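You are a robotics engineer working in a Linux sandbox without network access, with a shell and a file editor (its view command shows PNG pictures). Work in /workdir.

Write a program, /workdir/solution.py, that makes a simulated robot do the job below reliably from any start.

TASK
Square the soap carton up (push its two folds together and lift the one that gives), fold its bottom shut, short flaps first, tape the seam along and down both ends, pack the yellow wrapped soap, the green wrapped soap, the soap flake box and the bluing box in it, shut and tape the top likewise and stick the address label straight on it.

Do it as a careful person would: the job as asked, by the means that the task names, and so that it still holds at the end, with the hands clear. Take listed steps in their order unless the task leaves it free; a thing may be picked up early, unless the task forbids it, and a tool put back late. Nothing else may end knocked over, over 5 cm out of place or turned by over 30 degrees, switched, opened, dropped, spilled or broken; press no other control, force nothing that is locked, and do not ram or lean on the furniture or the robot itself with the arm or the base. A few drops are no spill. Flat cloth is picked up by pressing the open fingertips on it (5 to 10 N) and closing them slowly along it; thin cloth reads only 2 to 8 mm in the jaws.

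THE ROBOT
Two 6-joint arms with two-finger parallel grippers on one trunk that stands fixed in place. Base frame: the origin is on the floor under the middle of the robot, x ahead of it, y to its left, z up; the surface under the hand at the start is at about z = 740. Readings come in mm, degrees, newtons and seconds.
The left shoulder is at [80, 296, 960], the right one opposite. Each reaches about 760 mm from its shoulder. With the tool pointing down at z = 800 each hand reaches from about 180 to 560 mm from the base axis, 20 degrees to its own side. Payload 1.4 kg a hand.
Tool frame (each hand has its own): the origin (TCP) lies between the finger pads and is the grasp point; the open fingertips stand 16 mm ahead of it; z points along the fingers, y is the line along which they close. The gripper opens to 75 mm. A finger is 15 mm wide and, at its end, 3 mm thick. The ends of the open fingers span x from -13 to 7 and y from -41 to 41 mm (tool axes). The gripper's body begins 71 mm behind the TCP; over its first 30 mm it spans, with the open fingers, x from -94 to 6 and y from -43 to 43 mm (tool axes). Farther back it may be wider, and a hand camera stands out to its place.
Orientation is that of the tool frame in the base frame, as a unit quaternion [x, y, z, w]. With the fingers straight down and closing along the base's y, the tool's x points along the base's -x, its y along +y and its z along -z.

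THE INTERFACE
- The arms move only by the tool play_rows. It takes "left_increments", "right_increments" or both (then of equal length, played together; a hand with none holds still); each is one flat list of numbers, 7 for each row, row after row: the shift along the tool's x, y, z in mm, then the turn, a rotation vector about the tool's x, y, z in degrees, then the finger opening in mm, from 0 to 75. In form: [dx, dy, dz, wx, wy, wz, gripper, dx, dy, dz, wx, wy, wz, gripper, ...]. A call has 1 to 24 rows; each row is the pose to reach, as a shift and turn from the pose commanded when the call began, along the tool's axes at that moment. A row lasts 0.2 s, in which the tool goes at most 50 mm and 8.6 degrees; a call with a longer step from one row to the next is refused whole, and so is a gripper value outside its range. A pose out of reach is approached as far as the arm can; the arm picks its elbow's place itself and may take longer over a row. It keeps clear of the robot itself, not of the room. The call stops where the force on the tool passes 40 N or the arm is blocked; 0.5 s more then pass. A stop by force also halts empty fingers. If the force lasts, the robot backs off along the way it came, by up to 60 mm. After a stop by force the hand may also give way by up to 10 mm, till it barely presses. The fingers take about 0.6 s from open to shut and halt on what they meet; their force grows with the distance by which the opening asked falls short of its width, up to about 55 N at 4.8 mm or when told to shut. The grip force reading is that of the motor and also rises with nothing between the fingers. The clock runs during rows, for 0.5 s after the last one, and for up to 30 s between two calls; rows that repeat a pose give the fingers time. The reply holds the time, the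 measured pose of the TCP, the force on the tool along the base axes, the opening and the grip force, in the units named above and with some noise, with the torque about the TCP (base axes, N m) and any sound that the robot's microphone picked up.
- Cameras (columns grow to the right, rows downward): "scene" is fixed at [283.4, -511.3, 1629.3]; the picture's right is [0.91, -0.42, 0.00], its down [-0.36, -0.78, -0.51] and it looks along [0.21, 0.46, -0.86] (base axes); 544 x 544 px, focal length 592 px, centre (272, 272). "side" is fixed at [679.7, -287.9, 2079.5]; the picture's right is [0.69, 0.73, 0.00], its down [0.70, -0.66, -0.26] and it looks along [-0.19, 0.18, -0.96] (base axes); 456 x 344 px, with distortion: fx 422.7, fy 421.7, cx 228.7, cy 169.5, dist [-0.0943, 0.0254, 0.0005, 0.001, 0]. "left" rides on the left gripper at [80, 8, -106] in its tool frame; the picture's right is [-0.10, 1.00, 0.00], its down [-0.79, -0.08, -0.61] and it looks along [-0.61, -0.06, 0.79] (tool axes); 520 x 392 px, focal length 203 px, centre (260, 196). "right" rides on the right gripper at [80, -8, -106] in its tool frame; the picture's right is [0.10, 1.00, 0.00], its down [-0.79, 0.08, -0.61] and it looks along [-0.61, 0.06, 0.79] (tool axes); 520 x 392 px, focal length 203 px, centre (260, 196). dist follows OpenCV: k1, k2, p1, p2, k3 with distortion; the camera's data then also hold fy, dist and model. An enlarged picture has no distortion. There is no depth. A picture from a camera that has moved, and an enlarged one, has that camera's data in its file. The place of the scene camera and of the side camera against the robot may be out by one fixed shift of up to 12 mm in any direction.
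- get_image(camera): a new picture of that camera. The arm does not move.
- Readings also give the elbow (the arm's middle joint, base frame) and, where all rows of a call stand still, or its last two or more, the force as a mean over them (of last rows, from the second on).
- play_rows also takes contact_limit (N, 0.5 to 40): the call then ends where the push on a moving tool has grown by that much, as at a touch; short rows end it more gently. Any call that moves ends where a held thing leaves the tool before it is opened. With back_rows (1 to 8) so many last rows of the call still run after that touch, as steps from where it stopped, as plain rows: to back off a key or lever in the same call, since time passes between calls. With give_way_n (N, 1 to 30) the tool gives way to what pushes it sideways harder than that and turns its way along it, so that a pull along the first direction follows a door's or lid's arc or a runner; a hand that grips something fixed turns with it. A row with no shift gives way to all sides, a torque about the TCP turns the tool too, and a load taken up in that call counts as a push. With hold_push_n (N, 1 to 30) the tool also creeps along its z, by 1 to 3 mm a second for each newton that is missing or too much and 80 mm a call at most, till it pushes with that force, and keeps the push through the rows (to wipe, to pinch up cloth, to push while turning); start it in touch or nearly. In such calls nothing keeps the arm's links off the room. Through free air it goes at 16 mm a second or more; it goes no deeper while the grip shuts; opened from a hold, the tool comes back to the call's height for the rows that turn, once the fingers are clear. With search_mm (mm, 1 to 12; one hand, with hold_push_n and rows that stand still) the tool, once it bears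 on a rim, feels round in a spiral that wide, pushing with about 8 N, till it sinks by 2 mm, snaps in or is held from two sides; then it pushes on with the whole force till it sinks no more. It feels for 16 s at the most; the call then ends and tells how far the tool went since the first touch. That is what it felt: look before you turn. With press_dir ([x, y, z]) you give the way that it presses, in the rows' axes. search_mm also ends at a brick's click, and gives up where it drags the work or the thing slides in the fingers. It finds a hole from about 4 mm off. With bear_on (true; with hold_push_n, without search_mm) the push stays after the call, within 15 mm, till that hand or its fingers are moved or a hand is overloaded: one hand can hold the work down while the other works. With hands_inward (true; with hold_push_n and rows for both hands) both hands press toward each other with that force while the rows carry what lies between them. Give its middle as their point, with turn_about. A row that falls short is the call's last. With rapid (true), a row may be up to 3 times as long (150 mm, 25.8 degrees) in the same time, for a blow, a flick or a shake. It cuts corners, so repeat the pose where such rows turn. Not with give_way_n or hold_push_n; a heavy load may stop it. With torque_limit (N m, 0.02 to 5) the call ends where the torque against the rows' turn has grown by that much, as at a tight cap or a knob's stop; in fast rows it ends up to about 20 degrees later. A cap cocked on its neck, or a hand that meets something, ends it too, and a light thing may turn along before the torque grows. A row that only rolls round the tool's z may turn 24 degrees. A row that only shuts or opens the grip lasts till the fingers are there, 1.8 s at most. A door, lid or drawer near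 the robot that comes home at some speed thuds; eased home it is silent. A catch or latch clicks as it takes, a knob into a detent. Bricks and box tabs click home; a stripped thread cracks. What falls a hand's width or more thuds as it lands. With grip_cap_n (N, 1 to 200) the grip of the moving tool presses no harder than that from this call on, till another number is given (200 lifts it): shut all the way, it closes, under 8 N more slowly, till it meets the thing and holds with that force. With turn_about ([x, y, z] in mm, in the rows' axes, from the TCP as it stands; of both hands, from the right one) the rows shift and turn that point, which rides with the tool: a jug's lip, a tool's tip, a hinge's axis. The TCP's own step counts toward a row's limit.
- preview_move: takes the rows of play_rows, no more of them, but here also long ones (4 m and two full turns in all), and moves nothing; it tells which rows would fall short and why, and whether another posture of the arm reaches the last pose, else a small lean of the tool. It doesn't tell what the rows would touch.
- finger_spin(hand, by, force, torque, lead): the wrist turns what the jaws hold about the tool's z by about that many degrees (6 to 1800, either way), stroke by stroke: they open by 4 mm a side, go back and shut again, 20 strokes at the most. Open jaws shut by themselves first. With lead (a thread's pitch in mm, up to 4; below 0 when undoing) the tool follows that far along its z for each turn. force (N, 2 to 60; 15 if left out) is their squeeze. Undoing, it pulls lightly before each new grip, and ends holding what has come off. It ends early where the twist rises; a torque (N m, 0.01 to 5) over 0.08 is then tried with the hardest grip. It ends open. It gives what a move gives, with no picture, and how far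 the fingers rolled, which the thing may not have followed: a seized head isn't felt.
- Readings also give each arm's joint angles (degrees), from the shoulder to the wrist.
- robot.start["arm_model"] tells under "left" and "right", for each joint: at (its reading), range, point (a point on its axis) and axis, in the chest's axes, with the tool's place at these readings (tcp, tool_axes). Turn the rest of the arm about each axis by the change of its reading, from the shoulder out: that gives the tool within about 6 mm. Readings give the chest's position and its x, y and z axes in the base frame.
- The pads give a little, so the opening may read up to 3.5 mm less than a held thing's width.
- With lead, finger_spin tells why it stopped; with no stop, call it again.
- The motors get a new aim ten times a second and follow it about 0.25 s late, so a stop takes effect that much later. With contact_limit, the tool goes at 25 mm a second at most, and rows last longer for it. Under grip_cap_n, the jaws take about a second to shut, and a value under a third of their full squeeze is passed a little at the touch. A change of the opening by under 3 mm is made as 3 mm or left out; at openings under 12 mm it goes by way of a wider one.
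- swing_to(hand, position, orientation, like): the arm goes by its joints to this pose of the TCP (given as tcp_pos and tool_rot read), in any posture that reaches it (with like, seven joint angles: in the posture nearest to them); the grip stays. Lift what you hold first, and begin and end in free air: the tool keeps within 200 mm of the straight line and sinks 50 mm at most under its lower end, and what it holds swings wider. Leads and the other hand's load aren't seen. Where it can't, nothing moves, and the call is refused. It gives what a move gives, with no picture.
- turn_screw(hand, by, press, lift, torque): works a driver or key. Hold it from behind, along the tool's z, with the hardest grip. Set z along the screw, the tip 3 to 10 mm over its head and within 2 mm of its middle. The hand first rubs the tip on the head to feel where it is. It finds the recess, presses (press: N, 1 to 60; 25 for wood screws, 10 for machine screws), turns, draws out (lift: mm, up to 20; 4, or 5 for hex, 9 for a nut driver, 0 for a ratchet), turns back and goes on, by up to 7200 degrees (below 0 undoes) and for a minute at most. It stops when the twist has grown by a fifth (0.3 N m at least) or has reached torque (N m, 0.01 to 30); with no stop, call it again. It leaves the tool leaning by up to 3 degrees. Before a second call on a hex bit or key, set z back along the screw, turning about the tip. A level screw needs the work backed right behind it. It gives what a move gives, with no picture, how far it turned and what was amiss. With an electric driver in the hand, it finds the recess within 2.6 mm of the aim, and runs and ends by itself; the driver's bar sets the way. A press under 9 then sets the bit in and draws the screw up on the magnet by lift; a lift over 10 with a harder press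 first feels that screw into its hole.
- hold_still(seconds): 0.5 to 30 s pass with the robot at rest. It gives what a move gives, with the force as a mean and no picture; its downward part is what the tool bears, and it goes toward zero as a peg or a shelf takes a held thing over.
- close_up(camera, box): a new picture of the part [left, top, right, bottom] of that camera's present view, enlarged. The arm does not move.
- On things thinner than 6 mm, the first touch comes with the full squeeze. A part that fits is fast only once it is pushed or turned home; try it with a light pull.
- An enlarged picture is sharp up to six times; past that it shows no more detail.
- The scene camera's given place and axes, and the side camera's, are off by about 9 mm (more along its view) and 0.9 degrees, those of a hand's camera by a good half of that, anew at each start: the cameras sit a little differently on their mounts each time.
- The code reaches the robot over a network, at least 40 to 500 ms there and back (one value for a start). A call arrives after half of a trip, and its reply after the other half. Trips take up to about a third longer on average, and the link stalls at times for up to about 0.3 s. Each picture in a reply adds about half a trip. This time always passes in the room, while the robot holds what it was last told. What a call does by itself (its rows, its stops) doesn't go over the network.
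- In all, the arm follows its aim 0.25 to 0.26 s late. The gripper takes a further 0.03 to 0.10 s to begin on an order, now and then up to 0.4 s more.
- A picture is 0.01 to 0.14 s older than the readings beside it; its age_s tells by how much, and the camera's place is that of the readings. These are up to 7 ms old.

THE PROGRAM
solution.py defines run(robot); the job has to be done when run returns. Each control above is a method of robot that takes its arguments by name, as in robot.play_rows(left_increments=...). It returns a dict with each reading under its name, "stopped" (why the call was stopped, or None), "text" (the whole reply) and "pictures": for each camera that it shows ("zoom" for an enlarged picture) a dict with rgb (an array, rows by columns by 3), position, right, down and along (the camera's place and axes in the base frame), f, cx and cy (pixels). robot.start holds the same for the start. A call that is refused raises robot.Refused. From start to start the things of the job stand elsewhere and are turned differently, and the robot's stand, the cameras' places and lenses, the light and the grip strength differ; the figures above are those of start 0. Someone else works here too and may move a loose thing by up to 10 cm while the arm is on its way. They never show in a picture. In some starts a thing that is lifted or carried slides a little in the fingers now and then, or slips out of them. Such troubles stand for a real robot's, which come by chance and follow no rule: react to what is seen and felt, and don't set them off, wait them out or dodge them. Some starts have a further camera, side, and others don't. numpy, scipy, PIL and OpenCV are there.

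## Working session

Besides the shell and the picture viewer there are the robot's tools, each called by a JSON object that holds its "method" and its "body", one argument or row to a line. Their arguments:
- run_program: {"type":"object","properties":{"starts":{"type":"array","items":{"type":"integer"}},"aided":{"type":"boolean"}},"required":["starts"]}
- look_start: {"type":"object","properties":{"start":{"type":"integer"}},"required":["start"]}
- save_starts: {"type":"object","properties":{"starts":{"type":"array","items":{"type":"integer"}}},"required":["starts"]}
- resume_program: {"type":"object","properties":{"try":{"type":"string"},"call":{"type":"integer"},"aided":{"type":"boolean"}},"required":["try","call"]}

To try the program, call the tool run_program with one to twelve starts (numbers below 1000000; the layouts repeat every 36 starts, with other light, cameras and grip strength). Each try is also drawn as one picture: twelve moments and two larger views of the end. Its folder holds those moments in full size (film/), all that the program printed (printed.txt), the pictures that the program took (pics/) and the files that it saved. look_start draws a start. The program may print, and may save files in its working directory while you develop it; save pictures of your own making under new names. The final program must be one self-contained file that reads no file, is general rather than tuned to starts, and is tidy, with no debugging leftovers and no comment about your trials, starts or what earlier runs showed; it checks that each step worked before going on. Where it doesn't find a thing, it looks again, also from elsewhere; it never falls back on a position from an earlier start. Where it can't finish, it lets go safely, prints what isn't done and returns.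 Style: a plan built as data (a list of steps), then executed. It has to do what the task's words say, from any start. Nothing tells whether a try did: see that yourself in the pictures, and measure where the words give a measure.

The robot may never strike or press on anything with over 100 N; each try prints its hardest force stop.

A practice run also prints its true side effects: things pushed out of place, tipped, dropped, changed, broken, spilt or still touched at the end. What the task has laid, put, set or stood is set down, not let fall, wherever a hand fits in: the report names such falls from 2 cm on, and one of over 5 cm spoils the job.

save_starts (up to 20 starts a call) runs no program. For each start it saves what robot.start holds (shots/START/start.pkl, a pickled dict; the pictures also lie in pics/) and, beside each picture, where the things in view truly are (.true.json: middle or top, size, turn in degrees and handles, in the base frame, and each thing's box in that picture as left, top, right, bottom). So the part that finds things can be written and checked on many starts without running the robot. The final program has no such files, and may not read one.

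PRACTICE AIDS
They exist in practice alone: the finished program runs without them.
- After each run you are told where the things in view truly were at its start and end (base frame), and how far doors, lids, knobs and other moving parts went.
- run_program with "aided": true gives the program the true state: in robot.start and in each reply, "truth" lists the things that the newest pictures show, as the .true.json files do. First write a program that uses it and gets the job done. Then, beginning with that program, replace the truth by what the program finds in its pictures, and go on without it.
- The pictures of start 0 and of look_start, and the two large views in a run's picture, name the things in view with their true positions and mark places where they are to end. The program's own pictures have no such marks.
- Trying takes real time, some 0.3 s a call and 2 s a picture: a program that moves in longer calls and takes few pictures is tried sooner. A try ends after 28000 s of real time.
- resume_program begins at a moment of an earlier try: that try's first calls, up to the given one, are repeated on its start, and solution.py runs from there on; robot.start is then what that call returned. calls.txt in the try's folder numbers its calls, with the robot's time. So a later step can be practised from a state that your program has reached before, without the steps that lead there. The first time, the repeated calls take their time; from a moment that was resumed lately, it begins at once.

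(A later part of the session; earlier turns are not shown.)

```bash
cd /workdir && cat dev/opt.py && cat mk && wc -l src/*.py && ls -t | head -20
```

```text
DEV.stop_on_trouble = 5
#!/bin/sh
cd /workdir; cat src/[a-y]_*.py dev/dbg.py "$@" > solution.py; python3 -m py_compile solution.py; date +%T
   170 src/a_base.py
    68 src/b_shape.py
   238 src/c_calib.py
   164 src/d_rig.py
   178 src/e_plan.py
    52 src/f_carton.py
    20 src/g_gun.py
   166 src/h_see.py
   215 src/i_things.py
   193 src/j_job.py
   206 src/k_goods.py
   189 src/l_square.py
   137 src/m_turn.py
   187 src/n_flaps.py
   227 src/o_tape.py
    82 src/p_label.py
    91 src/y_run.py
  2583 total
__pycache__
solution.py
src
runs
dev
src_old
last
mk
shots
pics
start0
```

```bash
cd /workdir && cat src/y_run.py && cat dev/dbg.py && cat dev/lg
```

```text
# ---------------------------------------------------------------- the plan

def closing(end):
    return [(f"fold the {end}'s short flaps", fold_short_flaps),
            (f"fold the {end}'s far long flap", fold_long_flap, "far"),
            (f"fold the {end}'s near long flap", fold_long_flap, "near"),
            (f"tape the {end}", tape)]


PLAN = [("find the things", survey),
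        ("make room", make_room),
        ("draw the flat carton near", draw_near),
        ("square the carton up", square_up),
        ("turn it bottom up", turn_bottom_up),
        *closing("bottom"),
        ("turn it upright", turn_upright),
        *[(f"pack the {name}", pack, name) for name in GOODS],
        *closing("top"),
        ("put the tape gun back", return_gun),
        ("stick the label on", stick_label),
        ("check the label", check_label)]
TRIES = 4


def set_down(job, hand):
    """Puts away the gun or the good that a hand still holds; if that has slipped out, finds it again."""
    rig, name = job.rig, job.holding[hand][0]
    if rig.opening(hand) < (0.15 if name == "label" else 12):
        job.let_be(hand, job.gun if name == "gun" else job.goods.get(name))
        job.lost[name] = hand
    elif name == "gun":
        lay_gun(job, job.gun)
    elif name in GOODS:
        put(job, hand, job.goods[name], LIFT, 22)


def let_go(job):
    """After trouble: both hands let go of the carton, put away what they hold and draw back."""
    rig, way_out, job.keeping, job.pressing = job.rig, job.keeping, None, False
    for hand in HANDS:
        rig.go(hand, rig.pose(hand), may_stop=True)
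        if hand not in job.holding and rig.opening(hand) > rig.grip[hand] + 1:
            rig.set_grip(hand, min(rig.opening(hand) + 22, 75), grip_cap_n=200, may_stop=True)
    for hand in HANDS:
        near = job.carton and clearances(rig.balls(hand), job.obstacles()).min() < 15
        if hand == "right" and way_out:
            rig.go(hand, *way_out, step=15, may_stop=True)
        elif near and hand not in job.holding:
            rig.go(hand, rig.pose(hand).backed(60), step=20, may_stop=True)
    for hand in list(job.holding):
        set_down(job, hand)


def look_again(job):
    """After trouble: finds the carton as it now stands, and whatever has slipped from the fingers."""
    stand_back(job)
    see_carton(job, reach=32, swing=8)
    while job.lost:
        name, hand = job.lost.popitem()
        if name in GOODS:
            job.goods[name] = hand == "right" and search_carton(job, name) or search_good(job, name)
        elif name == "gun":
            job.gun = search(job, find_gun, "tape gun")


def attempt(what, step, *arguments):
    try:
        step(*arguments)
    except (Trouble, arguments[0].rig.robot.Refused) as trouble:
        print(f"{what}: {trouble}")
        dev_trouble(arguments[0], what, trouble)  # DEV
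        return False
    return True


def run(robot):
    job = Job(robot)
    job, first = dev_start(job)  # DEV
    for number, (what, step, *arguments) in enumerate(PLAN):
        if not dev_step(job, number, first, what): continue  # DEV
        for _ in range(TRIES):
            if attempt(what, step, job, *arguments):
                break
            if attempt("let go", let_go, job) and job.carton:
                attempt("look again", look_again, job)
        else:
            print("Not done:", "; ".join(later[0] for later in PLAN[number:]))
            return
        dev_done(job, number, what)  # DEV
    print("The carton is packed, taped and labelled.")

# ---- dev helpers
import pickle, time, os, glob, traceback
np.set_printoptions(linewidth=200, suppress=True, precision=1)
LOG = open('log.txt', 'w')
T0 = time.time()
class DEV: now = 0; mine = Pose(); truth = {}; last = 99; stop_on_trouble = 2; troubles = 0; n = 0; notes = True; calls = 0
def log(*a): print(*a, file=LOG, flush=True)
def st(rig, tag=''):
    for h in HANDS:
        P = rig.pose(h); Aim = rig.aim[h]
        log(' ', tag, h[0], 't=%.0f' % rig.reply['time_s'], 'p', P.p, 'err', P.p - Aim.p, turn_of(P.R @ Aim.R.T), 'F', np.array(rig.reply[h + '_ft_force']), 'op', rig.opening(h), 'room %.0f' % rig.room(h, Aim))
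def dump(name, x): pickle.dump(x, open(name, 'wb'))
def plain(v): return dict(rgb=v.rgb, camera=v.camera, f=v.f, centre=v.centre, told=(v.told.p, v.told.R), pose=(v.pose.p, v.pose.R), free=v.free, cast=v.cast, joints=getattr(v, 'joints', None))
def unplain(d):
    v = View.__new__(View); v.cast = np.zeros(3); v.__dict__.update(d); v.told = Pose(*d['told']); v.pose = Pose(*d['pose']); return v
class Spy:
    def __init__(self, robot):
        self._robot = robot; self.start = robot.start; self.Refused = robot.Refused; self.note(robot.start)
    def note(self, r):
        DEV.now = r.get('time_s', DEV.now)
        if not r.get('pictures'): return
        T = r.get('truth') or []
        if isinstance(T, dict): T = T.get('things', T)
        for t in T:
            name = t['name'].replace('soap carton ', '')
            key = (name, tuple(np.round(np.array(t['centre']) / 25))) if name == 'wrapped soap' else (name,)
            DEV.truth[key] = dict(t, name=name, t=DEV.now)
    def __getattr__(self, name):
        def call(**k):
            r = getattr(self._robot, name)(**k); self.note(r); DEV.calls += 1
            return r
        return call
def fresh(age=6.0):
    D = {}
    for t in sorted(DEV.truth.values(), key=lambda t: -t['t']):
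        if t['t'] > DEV.now - age:
            t = dict(t); name = t['name']
            if 'centre' in t: t['centre'] = DEV.mine(t['centre'])
            if 'axis' in t: t['axis'] = DEV.mine.R @ t['axis']
            if 'yaw' in t: t['yaw'] = t['yaw'] + heading(DEV.mine.R[:, 0])
            while name in D: name += "'"
            D[name] = t
    return D
def wall_angle(D):
    a = [t['now'] if 'back' not in k else 180 - t['now'] for k, t in D.items() if k.endswith('wall')]
    return a[0] if a else None
def box_of(D):
    us = [-np.array(t['axis']) for k, t in D.items() if k.endswith('wall')]
    sg = {'front bottom flap': 1, 'front top flap': -1, 'back bottom flap': -1, 'back top flap': 1}
    vs = [s * np.array(D[k]['axis']) for k, s in sg.items() if k in D]
    if not us or not vs: return None
    u = unit(np.mean(us, 0)); v = unit(np.mean(vs, 0)); v = unit(v - u * (u @ v)); R = np.column_stack([u, v, np.cross(u, v)])
    a = wall_angle(D); d = R @ vec(0, -cos(a), sin(a)); n = R @ vec(0, sin(a), cos(a)); w = R[:, 2]
    offs = {'soap carton': -85 * d - 1.75 * w, 'back wall': 85 * d + 1.75 * w, 'left wall': 120 * v + 1.75 * n, 'right wall': -120 * v - 1.75 * n}
    return Pose(np.mean([np.array(D[k]['centre']) - o for k, o in offs.items() if k in D], 0), R)
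def carton_truth(D=None):
    D = D or fresh(); K = box_of(D)
    fl = {''.join(w[0] for w in k.split()[:2]): round(t['now']) for k, t in sorted(D.items()) if 'flap' in k and "'" not in k and abs(t['now']) > 1}
    if K is None: return None, 'no truth %s' % fl if fl else ''
    return K, 'TRUE %s yaw %.1f top %s walls %s %s' % (K.p, heading(K.R[:, 1]) - 90, np.round(K.R[:, 0] * 100).astype(int), wall_angle(D), fl)
def overlay(v, model, pose, size, out=300):
    m = np.array(model.marks); m = m[~hidden(pose.inv()(v.pose.p), m[:, :3], model.blocks)]
    c = v.project(pose(m[:, :3].mean(0))) if len(m) else v.centre; r = size / 2 * v.f / np.linalg.norm(pose.p - v.pose.p); k = out / 2 / r
    im = cv2.warpAffine(v.rgb, np.array([[k, 0, out / 2 - k * c[0]], [0, k, out / 2 - k * c[1]]]), (out, out), flags=cv2.INTER_CUBIC)
    for u, x in zip((v.project(pose(m[:, :3])) - c) * k + out / 2, m):
        if abs(u).max() < 2000: cv2.circle(im, tuple(int(round(a)) for a in u), 1, (0, 255, 255) if x[6] < 0 else (255, 255, 255) if x[7] > 0 else (0, 0, 0), -1)
    return im
def keep(job, kind, views, model, pose, size, **more):
    DEV.n += 1; name = 'v%04d_%s' % (job.rig.reply['time_s'], kind)
    if views:
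        cv2.imwrite(name + '.png', np.hstack([overlay(v, model, pose, size) for v in views[:3]])[..., ::-1])
        pdump(name + '.pkl', dict(views=[plain(v) for v in views], pose=pose, truth=fresh(), obstacles=job.obstacles('carton')[len(job.clutter):], **more))
    return name
def nearest(D, names, p):
    c = [t for t in D.values() if t['name'] in names]
    return min(c, key=lambda t: np.linalg.norm(t['centre'] - p)) if c else None
GOOD_NAMES = ('wrapped soap', 'soap flake box', 'bluing box')
def dev_survey(job, views):
    D = fresh(999); pairs = []
    for p, names in [(g.pose.p, GOOD_NAMES) for g in job.goods.values()] + [(job.feeder.p, ('address label',)), (job.gun((-141.5, 50.5, 0)), ('red tape gun',)), (job.carton.front().p, ('soap carton',))]:
        t = nearest(D, names, p)
        if t and np.linalg.norm((t['centre'] - p)[:2]) < 25: pairs.append((t['centre'][:2], p[:2]))
    log('  table', job.table.near, job.table.left, 'carton', job.carton.front().p, '%.1f' % heading(job.carton.front().R[:, 0]), 'gun', job.gun.p, '%.0f' % heading(job.gun.R[:, 0]), 'label', job.feeder.p, {k[:5]: g.pose.p[:2].round().tolist() for k, g in job.goods.items()})
    if len(pairs) > 2:
        a, b = map(np.array, zip(*pairs)); ca, cb = a.mean(0), b.mean(0); A, B = a - ca, b - cb
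        ang = math.degrees(math.atan2((A[:, 0] * B[:, 1] - A[:, 1] * B[:, 0]).sum(), (A * B).sum()))
        DEV.mine = Pose(np.r_[cb, 0] - rz(ang) @ np.r_[ca, 0], rz(ang))
        log('  frame', DEV.mine.p, '%.2f' % ang, 'resid', np.linalg.norm(DEV.mine(np.c_[a, 0 * a[:, 0]])[:, :2] - b, axis=1))
def dev_carton(job, views, seen, match, flaps):
    name = keep(job, 'carton', views, seen.model(), seen.pose, 480, before=job.carton, seen=seen, flaps=flaps)
    K, text = carton_truth(); yaw = heading(seen.pose.R[:, 1]) - 90
    err = 'err %s %.1f' % (seen.pose.p - K.p, wrap(yaw - heading(K.R[:, 1]) + 90)) if K else ''
    log('  %s m=%.2f' % (name, match), ''.join(v.camera[0] for v in views), seen.pose.p, '%.1f' % yaw, 'moved %.0f %.1f' % job.carton.pose.gap(seen.pose), 'wall %.0f' % seen.wall if seen.lies() else '', {f: int(seen.upper[f]) for f in flaps} or '', err, text)
def dev_thing(job, views, model, guess, pose, match):
    size = 2.2 * np.linalg.norm(model.marks[:, :3], axis=1).max() + 40
    name = keep(job, 'thing', views, model, pose, size, guess=guess, marks=model.marks, blocks=model.blocks, spacing=model.spacing, carton=job.carton); D = fresh(); err = ''
    if size > 350: P, names, yaw0 = pose @ Pose(-ROLL) @ Pose((-141.5, 50.5, 0)), ('red tape gun',), 0
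    elif size > 220: P, names, yaw0 = pose, ('address label',), 90
    else: P, names, yaw0 = pose, GOOD_NAMES, 0
    t = nearest(D, names, P.p)
    if t: err = '%s err %s %.1f tilt %s' % (t['name'], P.p - t['centre'], wrap(heading(P.R[:, 0]) - t['yaw'] - yaw0, 180), t.get('tilt'))
    log('  %s m=%.2f' % (name, match), ''.join(v.camera[0] for v in views), pose.p, 'moved %.0f %.1f' % guess.gap(pose), err)
def dev_shot(job, size=520):
    if DEV.notes and job.carton: job.rig.look_at(job.carton.pose.p, size, ('scene',)); return True
def dev_note(job, tag):
    st(job.rig, tag)
    if dev_shot(job): log('   ', tag, carton_truth(fresh(0.5))[1])
def dev_gun(job, tag):
    rig = job.rig; box = job.carton.pose; G = box.inv() @ rig.pose('right') @ job.holding['right'][1].inv()
    text = ''
    if tag in ('ready', 'mid', 'bottom', 'cut') and dev_shot(job, 600):
        t = fresh(0.5).get('red tape gun'); text = carton_truth(fresh(0.5))[1]
        if t: text = 'gun err %s ' % (G((-141.5, 50.5, 0)) - box.inv()(t['centre'])) + text
    log('  gun', tag, 't=%.0f' % rig.reply['time_s'], G.p - (0, 0, 52.25), 'op', rig.opening('right'), ''.join(w[0] for w in rig.heard), text.split(' top ')[0])
class _P(pickle.Pickler):
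    def persistent_id(self, o):
        if isinstance(o, type) and globals().get(o.__name__) is o and o.__name__ not in ('Rotation',): return ('c', o.__name__)
        if o is self.robot: return ('r',)
class _U(pickle.Unpickler):
    def persistent_load(self, pid): return globals()[pid[1]] if pid[0] == 'c' else self.robot
def pdump(name, x, robot=_P):
    with open(name, 'wb') as f:
        p = _P(f, 4); p.robot = robot; p.dump(x)
def pload(name, robot=0):
    u = _U(open(name, 'rb')); u.robot = robot; return u.load()
def dev_done(job, number, what):
    rig = job.rig; rig.wait(0.5); r = rig.reply
    pdump('/workdir/dev/ck/%.2f_%d_%d.pkl' % (r['time_s'], r['left_tcp_pos'][0], r['right_tcp_pos'][0]), (what, job, DEV.mine, DEV.calls), rig.robot)
    log('DONE', number, what, 'call', DEV.calls, 't=%.1f real %.0f cpu %.0f' % (r['time_s'], time.time() - T0, time.process_time()))
def dev_start(job):
    robot = Spy(job.rig.robot); job.rig.robot = robot; r = robot.start; DEV.now = r['time_s']
    if r['time_s'] < 1: return job, 0
    def far(f):
        t, a, b = map(float, os.path.basename(f)[:-4].split('_'))
        return 5 * abs(t - r['time_s']) + abs(a - r['left_tcp_pos'][0]) + abs(b - r['right_tcp_pos'][0]) - os.path.getmtime(f) * 1e-9
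    f = min(glob.glob('/workdir/dev/ck/*.pkl'), key=far); what, old, DEV.mine, DEV.calls = pload(f, robot); log('RESTORED', what, f)
    job.__dict__.update(old.__dict__); job.rig.reply = r
    return job, [p[0] for p in PLAN].index(what) + 1
def dev_step(job, number, first, what):
    if first <= number <= DEV.last: log('---', number, what); return True
class Enough(BaseException): pass
def dev_trouble(job, what, trouble):
    log('TROUBLE', what, trouble, [(f.name, f.lineno) for f in traceback.extract_tb(trouble.__traceback__)][1:]); st(job.rig)
    try: dev_shot(job, 800)
    except Exception: pass
    DEV.troubles += 1
    if DEV.troubles >= DEV.stop_on_trouble: raise Enough()
_Rig_init = Rig.__init__
def _init(self, robot):
    if 'scene' not in robot.start.get('pictures', {}): robot = type('R', (), dict(start=dict(robot.start, pictures={'scene': dict(rgb=np.zeros((8, 8, 3), np.uint8), f=1, cx=1, cy=1, position=(0, 0, 0), right=(1, 0, 0), down=(0, 1, 0), along=(0, 0, 1))}), real=robot))
    _Rig_init(self, robot); self.robot = getattr(robot, 'real', robot) if isinstance(robot, type) else robot
Rig.__init__ = _init
_run = run
def run(robot):
    try: _run(robot)
    except Enough: print('dev: stopped')
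    except Exception: log(traceback.format_exc()); raise
#!/bin/bash
# dev/lg RUN START [from-regex] : compact log
f=/workdir/runs/$1_start$2/log.txt
sed -n "/${3:-.}/,\$p" $f | grep -v "^   plan\|^  drag " | sed 's/  */ /g; s/\[ /[/g; s/\. / /g; s/\.\]/]/g' | cut -c1-${W:-210}
```

{"method": "run_program", "body": {
  "starts": [1,2,3,4],
  "aided": true
}}

```text
start 1: the program ran to its end; ended at 1281 s after 608 calls; force stops 0; side effects: none; picture: runs/066_start1/film.png
truly, at the start (base frame, mm): soap carton middle [448.0, -150.0, 742.0], turned -84.0 degrees; wrapped soap middle [374.0, 199.0, 759.0], turned -93.0 degrees; soap carton inside top [404.0, -155.0, 828.0], turned -84.0 degrees; wrapped soap middle [598.0, 207.0, 759.0], turned 152.0 degrees; soap flake box middle [429.0, 49.0, 759.0], turned -112.0 degrees; bluing box middle [529.0, 54.0, 756.0], turned 117.0 degrees; address label middle [630.0, 73.0, 815.0], turned -95.0 degrees; soap carton left bottom flap middle [355.0, -125.0, 749.0], turned to 0.0 degrees (shut 90.0, open 0.0); soap carton front bottom flap middle [355.0, -160.0, 742.0], turned to 0.0 degrees (shut 90.0, open 0.0); soap carton left wall middle [445.0, -115.0, 749.0], turned to 2.0 degrees (shut 90.0, open 0.0); soap carton back bottom flap middle [374.0, -329.0, 752.0], turned to 0.0 degrees (shut 90.0, open 0.0); soap carton left top flap middle [534.0, -105.0, 749.0], turned to 0.0 degrees (shut 90.0, open 0.0); soap carton right bottom flap middle [381.0, -363.0, 745.0], turned to -0.0 degrees (shut 90.0, open 0.0); label feeder middle [655.0, 71.0, 777.0], turned -95.0 degrees; soap carton front top flap middle [542.0, -140.0, 742.0], turned to 0.0 degrees (shut 90.0, open 0.0); soap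 carton back wall middle [467.0, -319.0, 752.0], turned to 178.0 degrees (shut 90.0, open 0.0)
truly, at the end (base frame, mm): soap carton middle [501.0, -127.0, 792.0], turned -54.0 degrees; wrapped soap middle [467.0, -168.0, 765.0], turned 125.0 degrees; soap carton inside top [430.0, -178.0, 748.0], turned -54.0 degrees; wrapped soap middle [410.0, -211.0, 765.0], turned -55.0 degrees; soap flake box middle [471.0, -167.0, 803.0], turned 128.0 degrees; bluing box middle [411.0, -208.0, 800.0], turned -54.0 degrees; address label middle [630.0, 73.0, 815.0], turned -95.0 degrees; red tape gun middle [443.0, -601.0, 769.0], turned 23.0 degrees; soap carton left top flap middle [384.0, -113.0, 828.0], turned to 105.2 degrees (shut 90.0, open 0.0); soap carton left wall middle [359.0, -80.0, 792.0], turned to 89.4 degrees (shut 90.0, open 0.0); soap carton front top flap middle [466.0, -152.0, 843.0], turned to 90.1 degrees (shut 90.0, open 0.0); soap carton back top flap middle [396.0, -205.0, 843.0], turned to 90.1 degrees (shut 90.0, open 0.0); laundry soap ball middle [773.0, -725.0, 780.0], turned -10.0 degrees; soap carton left bottom flap middle [385.0, -114.0, 752.0], turned to 98.8 degrees (shut 90.0, open 0.0); laundry soap ball middle [773.0, -635.0, 780.0], turned -90.0 degrees; soap carton right top flap middle [476.0, -242.0, 839.0], turned to 89.8 degrees (shut 90.0, open 0.0)
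truly, parts that move: soap carton left bottom flap turns from 90 (shut) to 0 (open) degrees: 0 at the start, 0 to 172 on the way, 98.8 at the end; soap carton front bottom flap turns from 90 (shut) to 0 (open) degrees: 0 at the start, -0.3 to 90.9 on the way, 90 at the end; soap carton left wall turns from 90 (shut) to 0 (open) degrees: 2 at the start, 2 to 134.8 on the way, 89.4 at the end; soap carton back bottom flap turns from 90 (shut) to 0 (open) degrees: 0 at the start, -1.5 to 90.9 on the way, 90 at the end; soap carton left top flap turns from 90 (shut) to 0 (open) degrees: 0 at the start, 0 to 172 on the way, 105.2 at the end; soap carton right bottom flap turns from 90 (shut) to 0 (open) degrees: -0 at the start, -0 to 172 on the way, 89.7 at the end; soap carton front top flap turns from 90 (shut) to 0 (open) degrees: 0 at the start, -1.6 to 90.1 on the way, 90.1 at the end; soap carton back wall turns from 90 (shut) to 0 (open) degrees: 178 at the start, 45.2 to 178 on the way, 90.6 at the end
make room: the fingers missed the soap flake box
put the tape gun back: the tape gun has been moved
put the tape gun back: the tape gun has been moved
put the tape gun back: the tape gun has been moved
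put the tape gun back: the tape gun has been moved
dev: stopped

start 2: the program ran to its end; ended at 1078 s after 593 calls; force stops 0; side effects: none; picture: runs/066_start2/film.png
truly, at the start (base frame, mm): wrapped soap middle [510.0, 161.0, 759.0], turned -49.0 degrees; soap carton inside top [452.0, -219.0, 828.0], turned -84.0 degrees; wrapped soap middle [328.0, -54.0, 759.0], turned -176.0 degrees; soap flake box middle [351.0, 194.0, 759.0], turned 128.0 degrees; bluing box middle [352.0, 73.0, 756.0], turned -64.0 degrees; address label middle [633.0, 57.0, 815.0], turned -89.0 degrees; soap carton left bottom flap middle [403.0, -189.0, 749.0], turned to 0.0 degrees (shut 90.0, open 0.0); soap carton front bottom flap middle [403.0, -224.0, 742.0], turned to 0.0 degrees (shut 90.0, open 0.0); soap carton left wall middle [493.0, -179.0, 749.0], turned to 2.0 degrees (shut 90.0, open 0.0); soap carton back bottom flap middle [421.0, -393.0, 752.0], turned to 0.0 degrees (shut 90.0, open 0.0); soap carton left top flap middle [582.0, -170.0, 749.0], turned to 0.0 degrees (shut 90.0, open 0.0); soap carton front top flap middle [590.0, -205.0, 742.0], turned to 0.0 degrees (shut 90.0, open 0.0); soap carton back wall middle [514.0, -383.0, 752.0], turned to 178.0 degrees (shut 90.0, open 0.0); soap carton right bottom flap middle [428.0, -427.0, 745.0], turned to -0.0 degrees (shut 90.0, open 0.0); soap carton right wall middle [517.0, -418.0, 745.0], turned to 2.0 degrees (shut 90.0, open 0.0); soap carton back top flap middle [607.0, -374.0, 752.0], turned to -0.0 degrees (shut 90.0, open 0.0)
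truly, at the end (base frame, mm): wrapped soap middle [473.0, -189.0, 765.0], turned 130.0 degrees; soap carton inside top [434.0, -196.0, 748.0], turned -51.0 degrees; wrapped soap middle [415.0, -230.0, 765.0], turned -52.0 degrees; soap flake box middle [474.0, -186.0, 803.0], turned -52.0 degrees; bluing box middle [419.0, -232.0, 800.0], turned 129.0 degrees; address label middle [401.0, -222.0, 845.0], turned -142.0 degrees; soap carton back wall middle [367.0, -252.0, 792.0], turned to 90.7 degrees (shut 90.0, open 0.0); soap carton back top flap middle [401.0, -225.0, 843.0], turned to 90.2 degrees (shut 90.0, open 0.0); soap carton right top flap middle [483.0, -259.0, 839.0], turned to 89.9 degrees (shut 90.0, open 0.0); soap carton left top flap middle [384.0, -134.0, 828.0], turned to 104.8 degrees (shut 90.0, open 0.0); soap carton back bottom flap middle [401.0, -225.0, 742.0], turned to 90.0 degrees (shut 90.0, open 0.0); soap carton front top flap middle [468.0, -169.0, 843.0], turned to 90.2 degrees (shut 90.0, open 0.0); soap carton right wall middle [510.0, -292.0, 792.0], turned to 89.3 degrees (shut 90.0, open 0.0); soap carton left wall middle [358.0, -102.0, 792.0], turned to 89.3 degrees (shut 90.0, open 0.0); soap carton left bottom flap middle [385.0, -135.0, 752.0], turned to 97.9 degrees (shut 90.0, open 0.0); soap carton front bottom flap middle [468.0, -169.0, 742.0], turned to 90.0 degrees (shut 90.0, open 0.0)
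truly, parts that move: soap carton left bottom flap turns from 90 (shut) to 0 (open) degrees: 0 at the start, 0 to 172 on the way, 97.9 at the end; soap carton front bottom flap turns from 90 (shut) to 0 (open) degrees: 0 at the start, -0.5 to 90.9 on the way, 90 at the end; soap carton left wall turns from 90 (shut) to 0 (open) degrees: 2 at the start, 2 to 135 on the way, 89.3 at the end; soap carton back bottom flap turns from 90 (shut) to 0 (open) degrees: 0 at the start, -2 to 90.8 on the way, 90 at the end; soap carton left top flap turns from 90 (shut) to 0 (open) degrees: 0 at the start, 0 to 172 on the way, 104.8 at the end; soap carton front top flap turns from 90 (shut) to 0 (open) degrees: 0 at the start, 0 to 90.3 on the way, 90.2 at the end; soap carton back wall turns from 90 (shut) to 0 (open) degrees: 178 at the start, 45 to 178 on the way, 90.7 at the end; soap carton right bottom flap turns from 90 (shut) to 0 (open) degrees: -0 at the start, -0 to 172 on the way, 89.7 at the end
The carton is packed, taped and labelled.

start 3: the program ran to its end; ended at 1294 s after 563 calls; force stops 0; side effects: none; picture: runs/066_start3/film.png
truly, at the start (base frame, mm): soap carton middle [426.0, -214.0, 742.0], turned -92.0 degrees; wrapped soap middle [344.0, -10.0, 759.0], turned -73.0 degrees; soap carton inside top [381.0, -213.0, 828.0], turned -92.0 degrees; wrapped soap middle [346.0, 176.0, 759.0], turned -72.0 degrees; soap flake box middle [468.0, -20.0, 759.0], turned 24.0 degrees; bluing box middle [458.0, 89.0, 756.0], turned 156.0 degrees; address label middle [589.0, 108.0, 815.0], turned -104.0 degrees; soap carton left bottom flap middle [337.0, -176.0, 749.0], turned to 0.0 degrees (shut 90.0, open 0.0); soap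 carton front bottom flap middle [332.0, -211.0, 742.0], turned to 0.0 degrees (shut 90.0, open 0.0); soap carton left wall middle [427.0, -179.0, 749.0], turned to 2.0 degrees (shut 90.0, open 0.0); soap carton back bottom flap middle [327.0, -381.0, 752.0], turned to 0.0 degrees (shut 90.0, open 0.0); soap carton back wall middle [420.0, -384.0, 752.0], turned to 178.0 degrees (shut 90.0, open 0.0); soap carton left top flap middle [517.0, -182.0, 749.0], turned to 0.0 degrees (shut 90.0, open 0.0); soap carton front top flap middle [520.0, -217.0, 742.0], turned to 0.0 degrees (shut 90.0, open 0.0); soap carton right bottom flap middle [329.0, -416.0, 745.0], turned to -0.0 degrees (shut 90.0, open 0.0); soap carton right wall middle [419.0, -419.0, 745.0], turned to 2.0 degrees (shut 90.0, open 0.0)
truly, at the end (base frame, mm): wrapped soap middle [480.0, -173.0, 765.0], turned 130.0 degrees; wrapped soap middle [423.0, -220.0, 765.0], turned 130.0 degrees; soap flake box middle [476.0, -174.0, 803.0], turned -49.0 degrees; bluing box middle [419.0, -218.0, 800.0], turned -48.0 degrees; address label middle [405.0, -213.0, 845.0], turned -142.0 degrees; soap carton back wall middle [370.0, -242.0, 792.0], turned to 91.8 degrees (shut 90.0, open 0.0); soap carton back top flap middle [403.0, -214.0, 843.0], turned to 90.2 degrees (shut 90.0, open 0.0); soap carton right top flap middle [484.0, -246.0, 839.0], turned to 89.9 degrees (shut 90.0, open 0.0); soap carton back bottom flap middle [403.0, -214.0, 742.0], turned to 90.0 degrees (shut 90.0, open 0.0); soap carton left top flap middle [385.0, -122.0, 828.0], turned to 105.1 degrees (shut 90.0, open 0.0); soap carton front top flap middle [467.0, -155.0, 843.0], turned to 90.2 degrees (shut 90.0, open 0.0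); soap carton right wall middle [513.0, -279.0, 792.0], turned to 88.2 degrees (shut 90.0, open 0.0); soap carton left wall middle [358.0, -90.0, 792.0], turned to 88.2 degrees (shut 90.0, open 0.0); soap carton left bottom flap middle [386.0, -123.0, 752.0], turned to 98.7 degrees (shut 90.0, open 0.0); soap carton front bottom flap middle [467.0, -155.0, 742.0], turned to 90.0 degrees (shut 90.0, open 0.0); red tape gun middle [482.0, -600.0, 769.0], turned 27.0 degrees
truly, parts that move: soap carton left bottom flap turns from 90 (shut) to 0 (open) degrees: 0 at the start, 0 to 172 on the way, 98.7 at the end; soap carton front bottom flap turns from 90 (shut) to 0 (open) degrees: 0 at the start, -1.5 to 90.7 on the way, 90 at the end; soap carton left wall turns from 90 (shut) to 0 (open) degrees: 2 at the start, 2 to 134.4 on the way, 88.2 at the end; soap carton back bottom flap turns from 90 (shut) to 0 (open) degrees: 0 at the start, -2.8 to 90.6 on the way, 90 at the end; soap carton back wall turns from 90 (shut) to 0 (open) degrees: 178 at the start, 45.6 to 178 on the way, 91.8 at the end; soap carton left top flap turns from 90 (shut) to 0 (open) degrees: 0 at the start, 0 to 172 on the way, 105.1 at the end; soap carton front top flap turns from 90 (shut) to 0 (open) degrees: 0 at the start, -1.4 to 90.3 on the way, 90.2 at the end; soap carton right bottom flap turns from 90 (shut) to 0 (open) degrees: -0 at the start, -0 to 172 on the way, 89.7 at the end
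The carton is packed, taped and labelled.

start 4: the program ran to its end; ended at 614 s after 333 calls; force stops 0; side effects: none; picture: runs/066_start4/film.png
truly, at the start (base frame, mm): soap carton middle [467.0, -282.0, 742.0], turned -104.0 degrees; wrapped soap middle [413.0, 116.0, 759.0], turned -110.0 degrees; soap carton inside top [424.0, -271.0, 828.0], turned -104.0 degrees; wrapped soap middle [374.0, 16.0, 759.0], turned -169.0 degrees; soap flake box middle [605.0, -86.0, 759.0], turned -107.0 degrees; bluing box middle [490.0, -41.0, 756.0], turned -126.0 degrees; address label middle [560.0, 103.0, 815.0], turned -59.0 degrees; soap carton left bottom flap middle [389.0, -226.0, 749.0], turned to 0.0 degrees (shut 90.0, open 0.0); soap carton front bottom flap middle [376.0, -259.0, 742.0], turned to 0.0 degrees (shut 90.0, open 0.0); soap carton left wall middle [476.0, -248.0, 749.0], turned to 2.0 degrees (shut 90.0, open 0.0); soap carton back bottom flap middle [334.0, -424.0, 752.0], turned to 0.0 degrees (shut 90.0, open 0.0); soap carton right bottom flap middle [329.0, -459.0, 745.0], turned to -0.0 degrees (shut 90.0, open 0.0); soap carton back wall middle [425.0, -447.0, 752.0], turned to 178.0 degrees (shut 90.0, open 0.0); soap carton left top flap middle [563.0, -271.0, 749.0], turned to 0.0 degrees (shut 90.0, open 0.0); soap carton front top flap middle [558.0, -306.0, 742.0], turned to 0.0 degrees (shut 90.0, open 0.0); soap carton right wall middle [416.0, -481.0, 745.0], turned to 2.0 degrees (shut 90.0, open 0.0)
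truly, at the end (base frame, mm): soap carton middle [388.0, -212.0, 915.0], turned -55.0 degrees; wrapped soap middle [413.0, 116.0, 759.0], turned -110.0 degrees; soap carton inside top [424.0, -186.0, 829.0], turned -55.0 degrees; wrapped soap middle [344.0, 168.0, 759.0], turned 79.0 degrees; soap flake box middle [605.0, -86.0, 759.0], turned -107.0 degrees; bluing box middle [480.0, 193.0, 756.0], turned -120.0 degrees; address label middle [560.0, 103.0, 815.0], turned -59.0 degrees; soap carton left wall middle [318.0, -113.0, 828.0], turned to 89.4 degrees (shut 90.0, open 0.0); soap carton right wall middle [459.0, -312.0, 828.0], turned to 89.4 degrees (shut 90.0, open 0.0); soap carton right top flap middle [385.0, -364.0, 829.0], turned to 0.0 degrees (shut 90.0, open 0.0); soap carton left top flap middle [245.0, -165.0, 828.0], turned to -0.0 degrees (shut 90.0, open 0.0); soap carton left bottom flap middle [374.0, -125.0, 829.0], turned to 100.3 degrees (shut 90.0, open 0.0); soap carton right bottom flap middle [467.0, -254.0, 828.0], turned to 98.4 degrees (shut 90.0, open 0.0); soap carton back wall middle [389.0, -213.0, 742.0], turned to 90.6 degrees (shut 90.0, open 0.0); soap carton front top flap middle [311.0, -266.0, 915.0], turned to 1.2 degrees (shut 90.0, open 0.0); soap carton back bottom flap middle [430.0, -184.0, 785.0], turned to 90.6 degrees (shut 90.0, open 0.0)
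truly, parts that move: soap carton left bottom flap turns from 90 (shut) to 0 (open) degrees: 0 at the start, 0 to 172 on the way, 100.3 at the end; soap carton front bottom flap turns from 90 (shut) to 0 (open) degrees: 0 at the start, 0 to 90.9 on the way, 90.7 at the end; soap carton left wall turns from 90 (shut) to 0 (open) degrees: 2 at the start, 2 to 135 on the way, 89.4 at the end; soap carton back bottom flap turns from 90 (shut) to 0 (open) degrees: 0 at the start, 0 to 90.8 on the way, 90.6 at the end; soap carton right bottom flap turns from 90 (shut) to 0 (open) degrees: -0 at the start, -0 to 172 on the way, 98.4 at the end; soap carton back wall turns from 90 (shut) to 0 (open) degrees: 178 at the start, 45 to 178 on the way, 90.6 at the end; soap carton left top flap turns from 90 (shut) to 0 (open) degrees: 0 at the start, 0 to 0 on the way, -0 at the end; soap carton front top flap turns from 90 (shut) to 0 (open) degrees: 0 at the start, -0.3 to 1.2 on the way, 1.2 at the end
draw the flat carton near: stopped: left hand out of reach, approached as far as the arm can: row 10
turn it upright: stopped: stopped in row 16 (left hand): the arm was blocked (hand on something outside); the commanded pose is now the measured one
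turn it upright: stopped: stopped in row 12 (left hand): the arm was blocked; the commanded pose is now the measured one
turn it upright: stopped: stopped in row 12 (left hand): the arm was blocked; the commanded pose is now the measured one
turn it upright: stopped: stopped in row 12 (left hand): the arm was blocked; the commanded pose is now the measured one
dev: stopped
```

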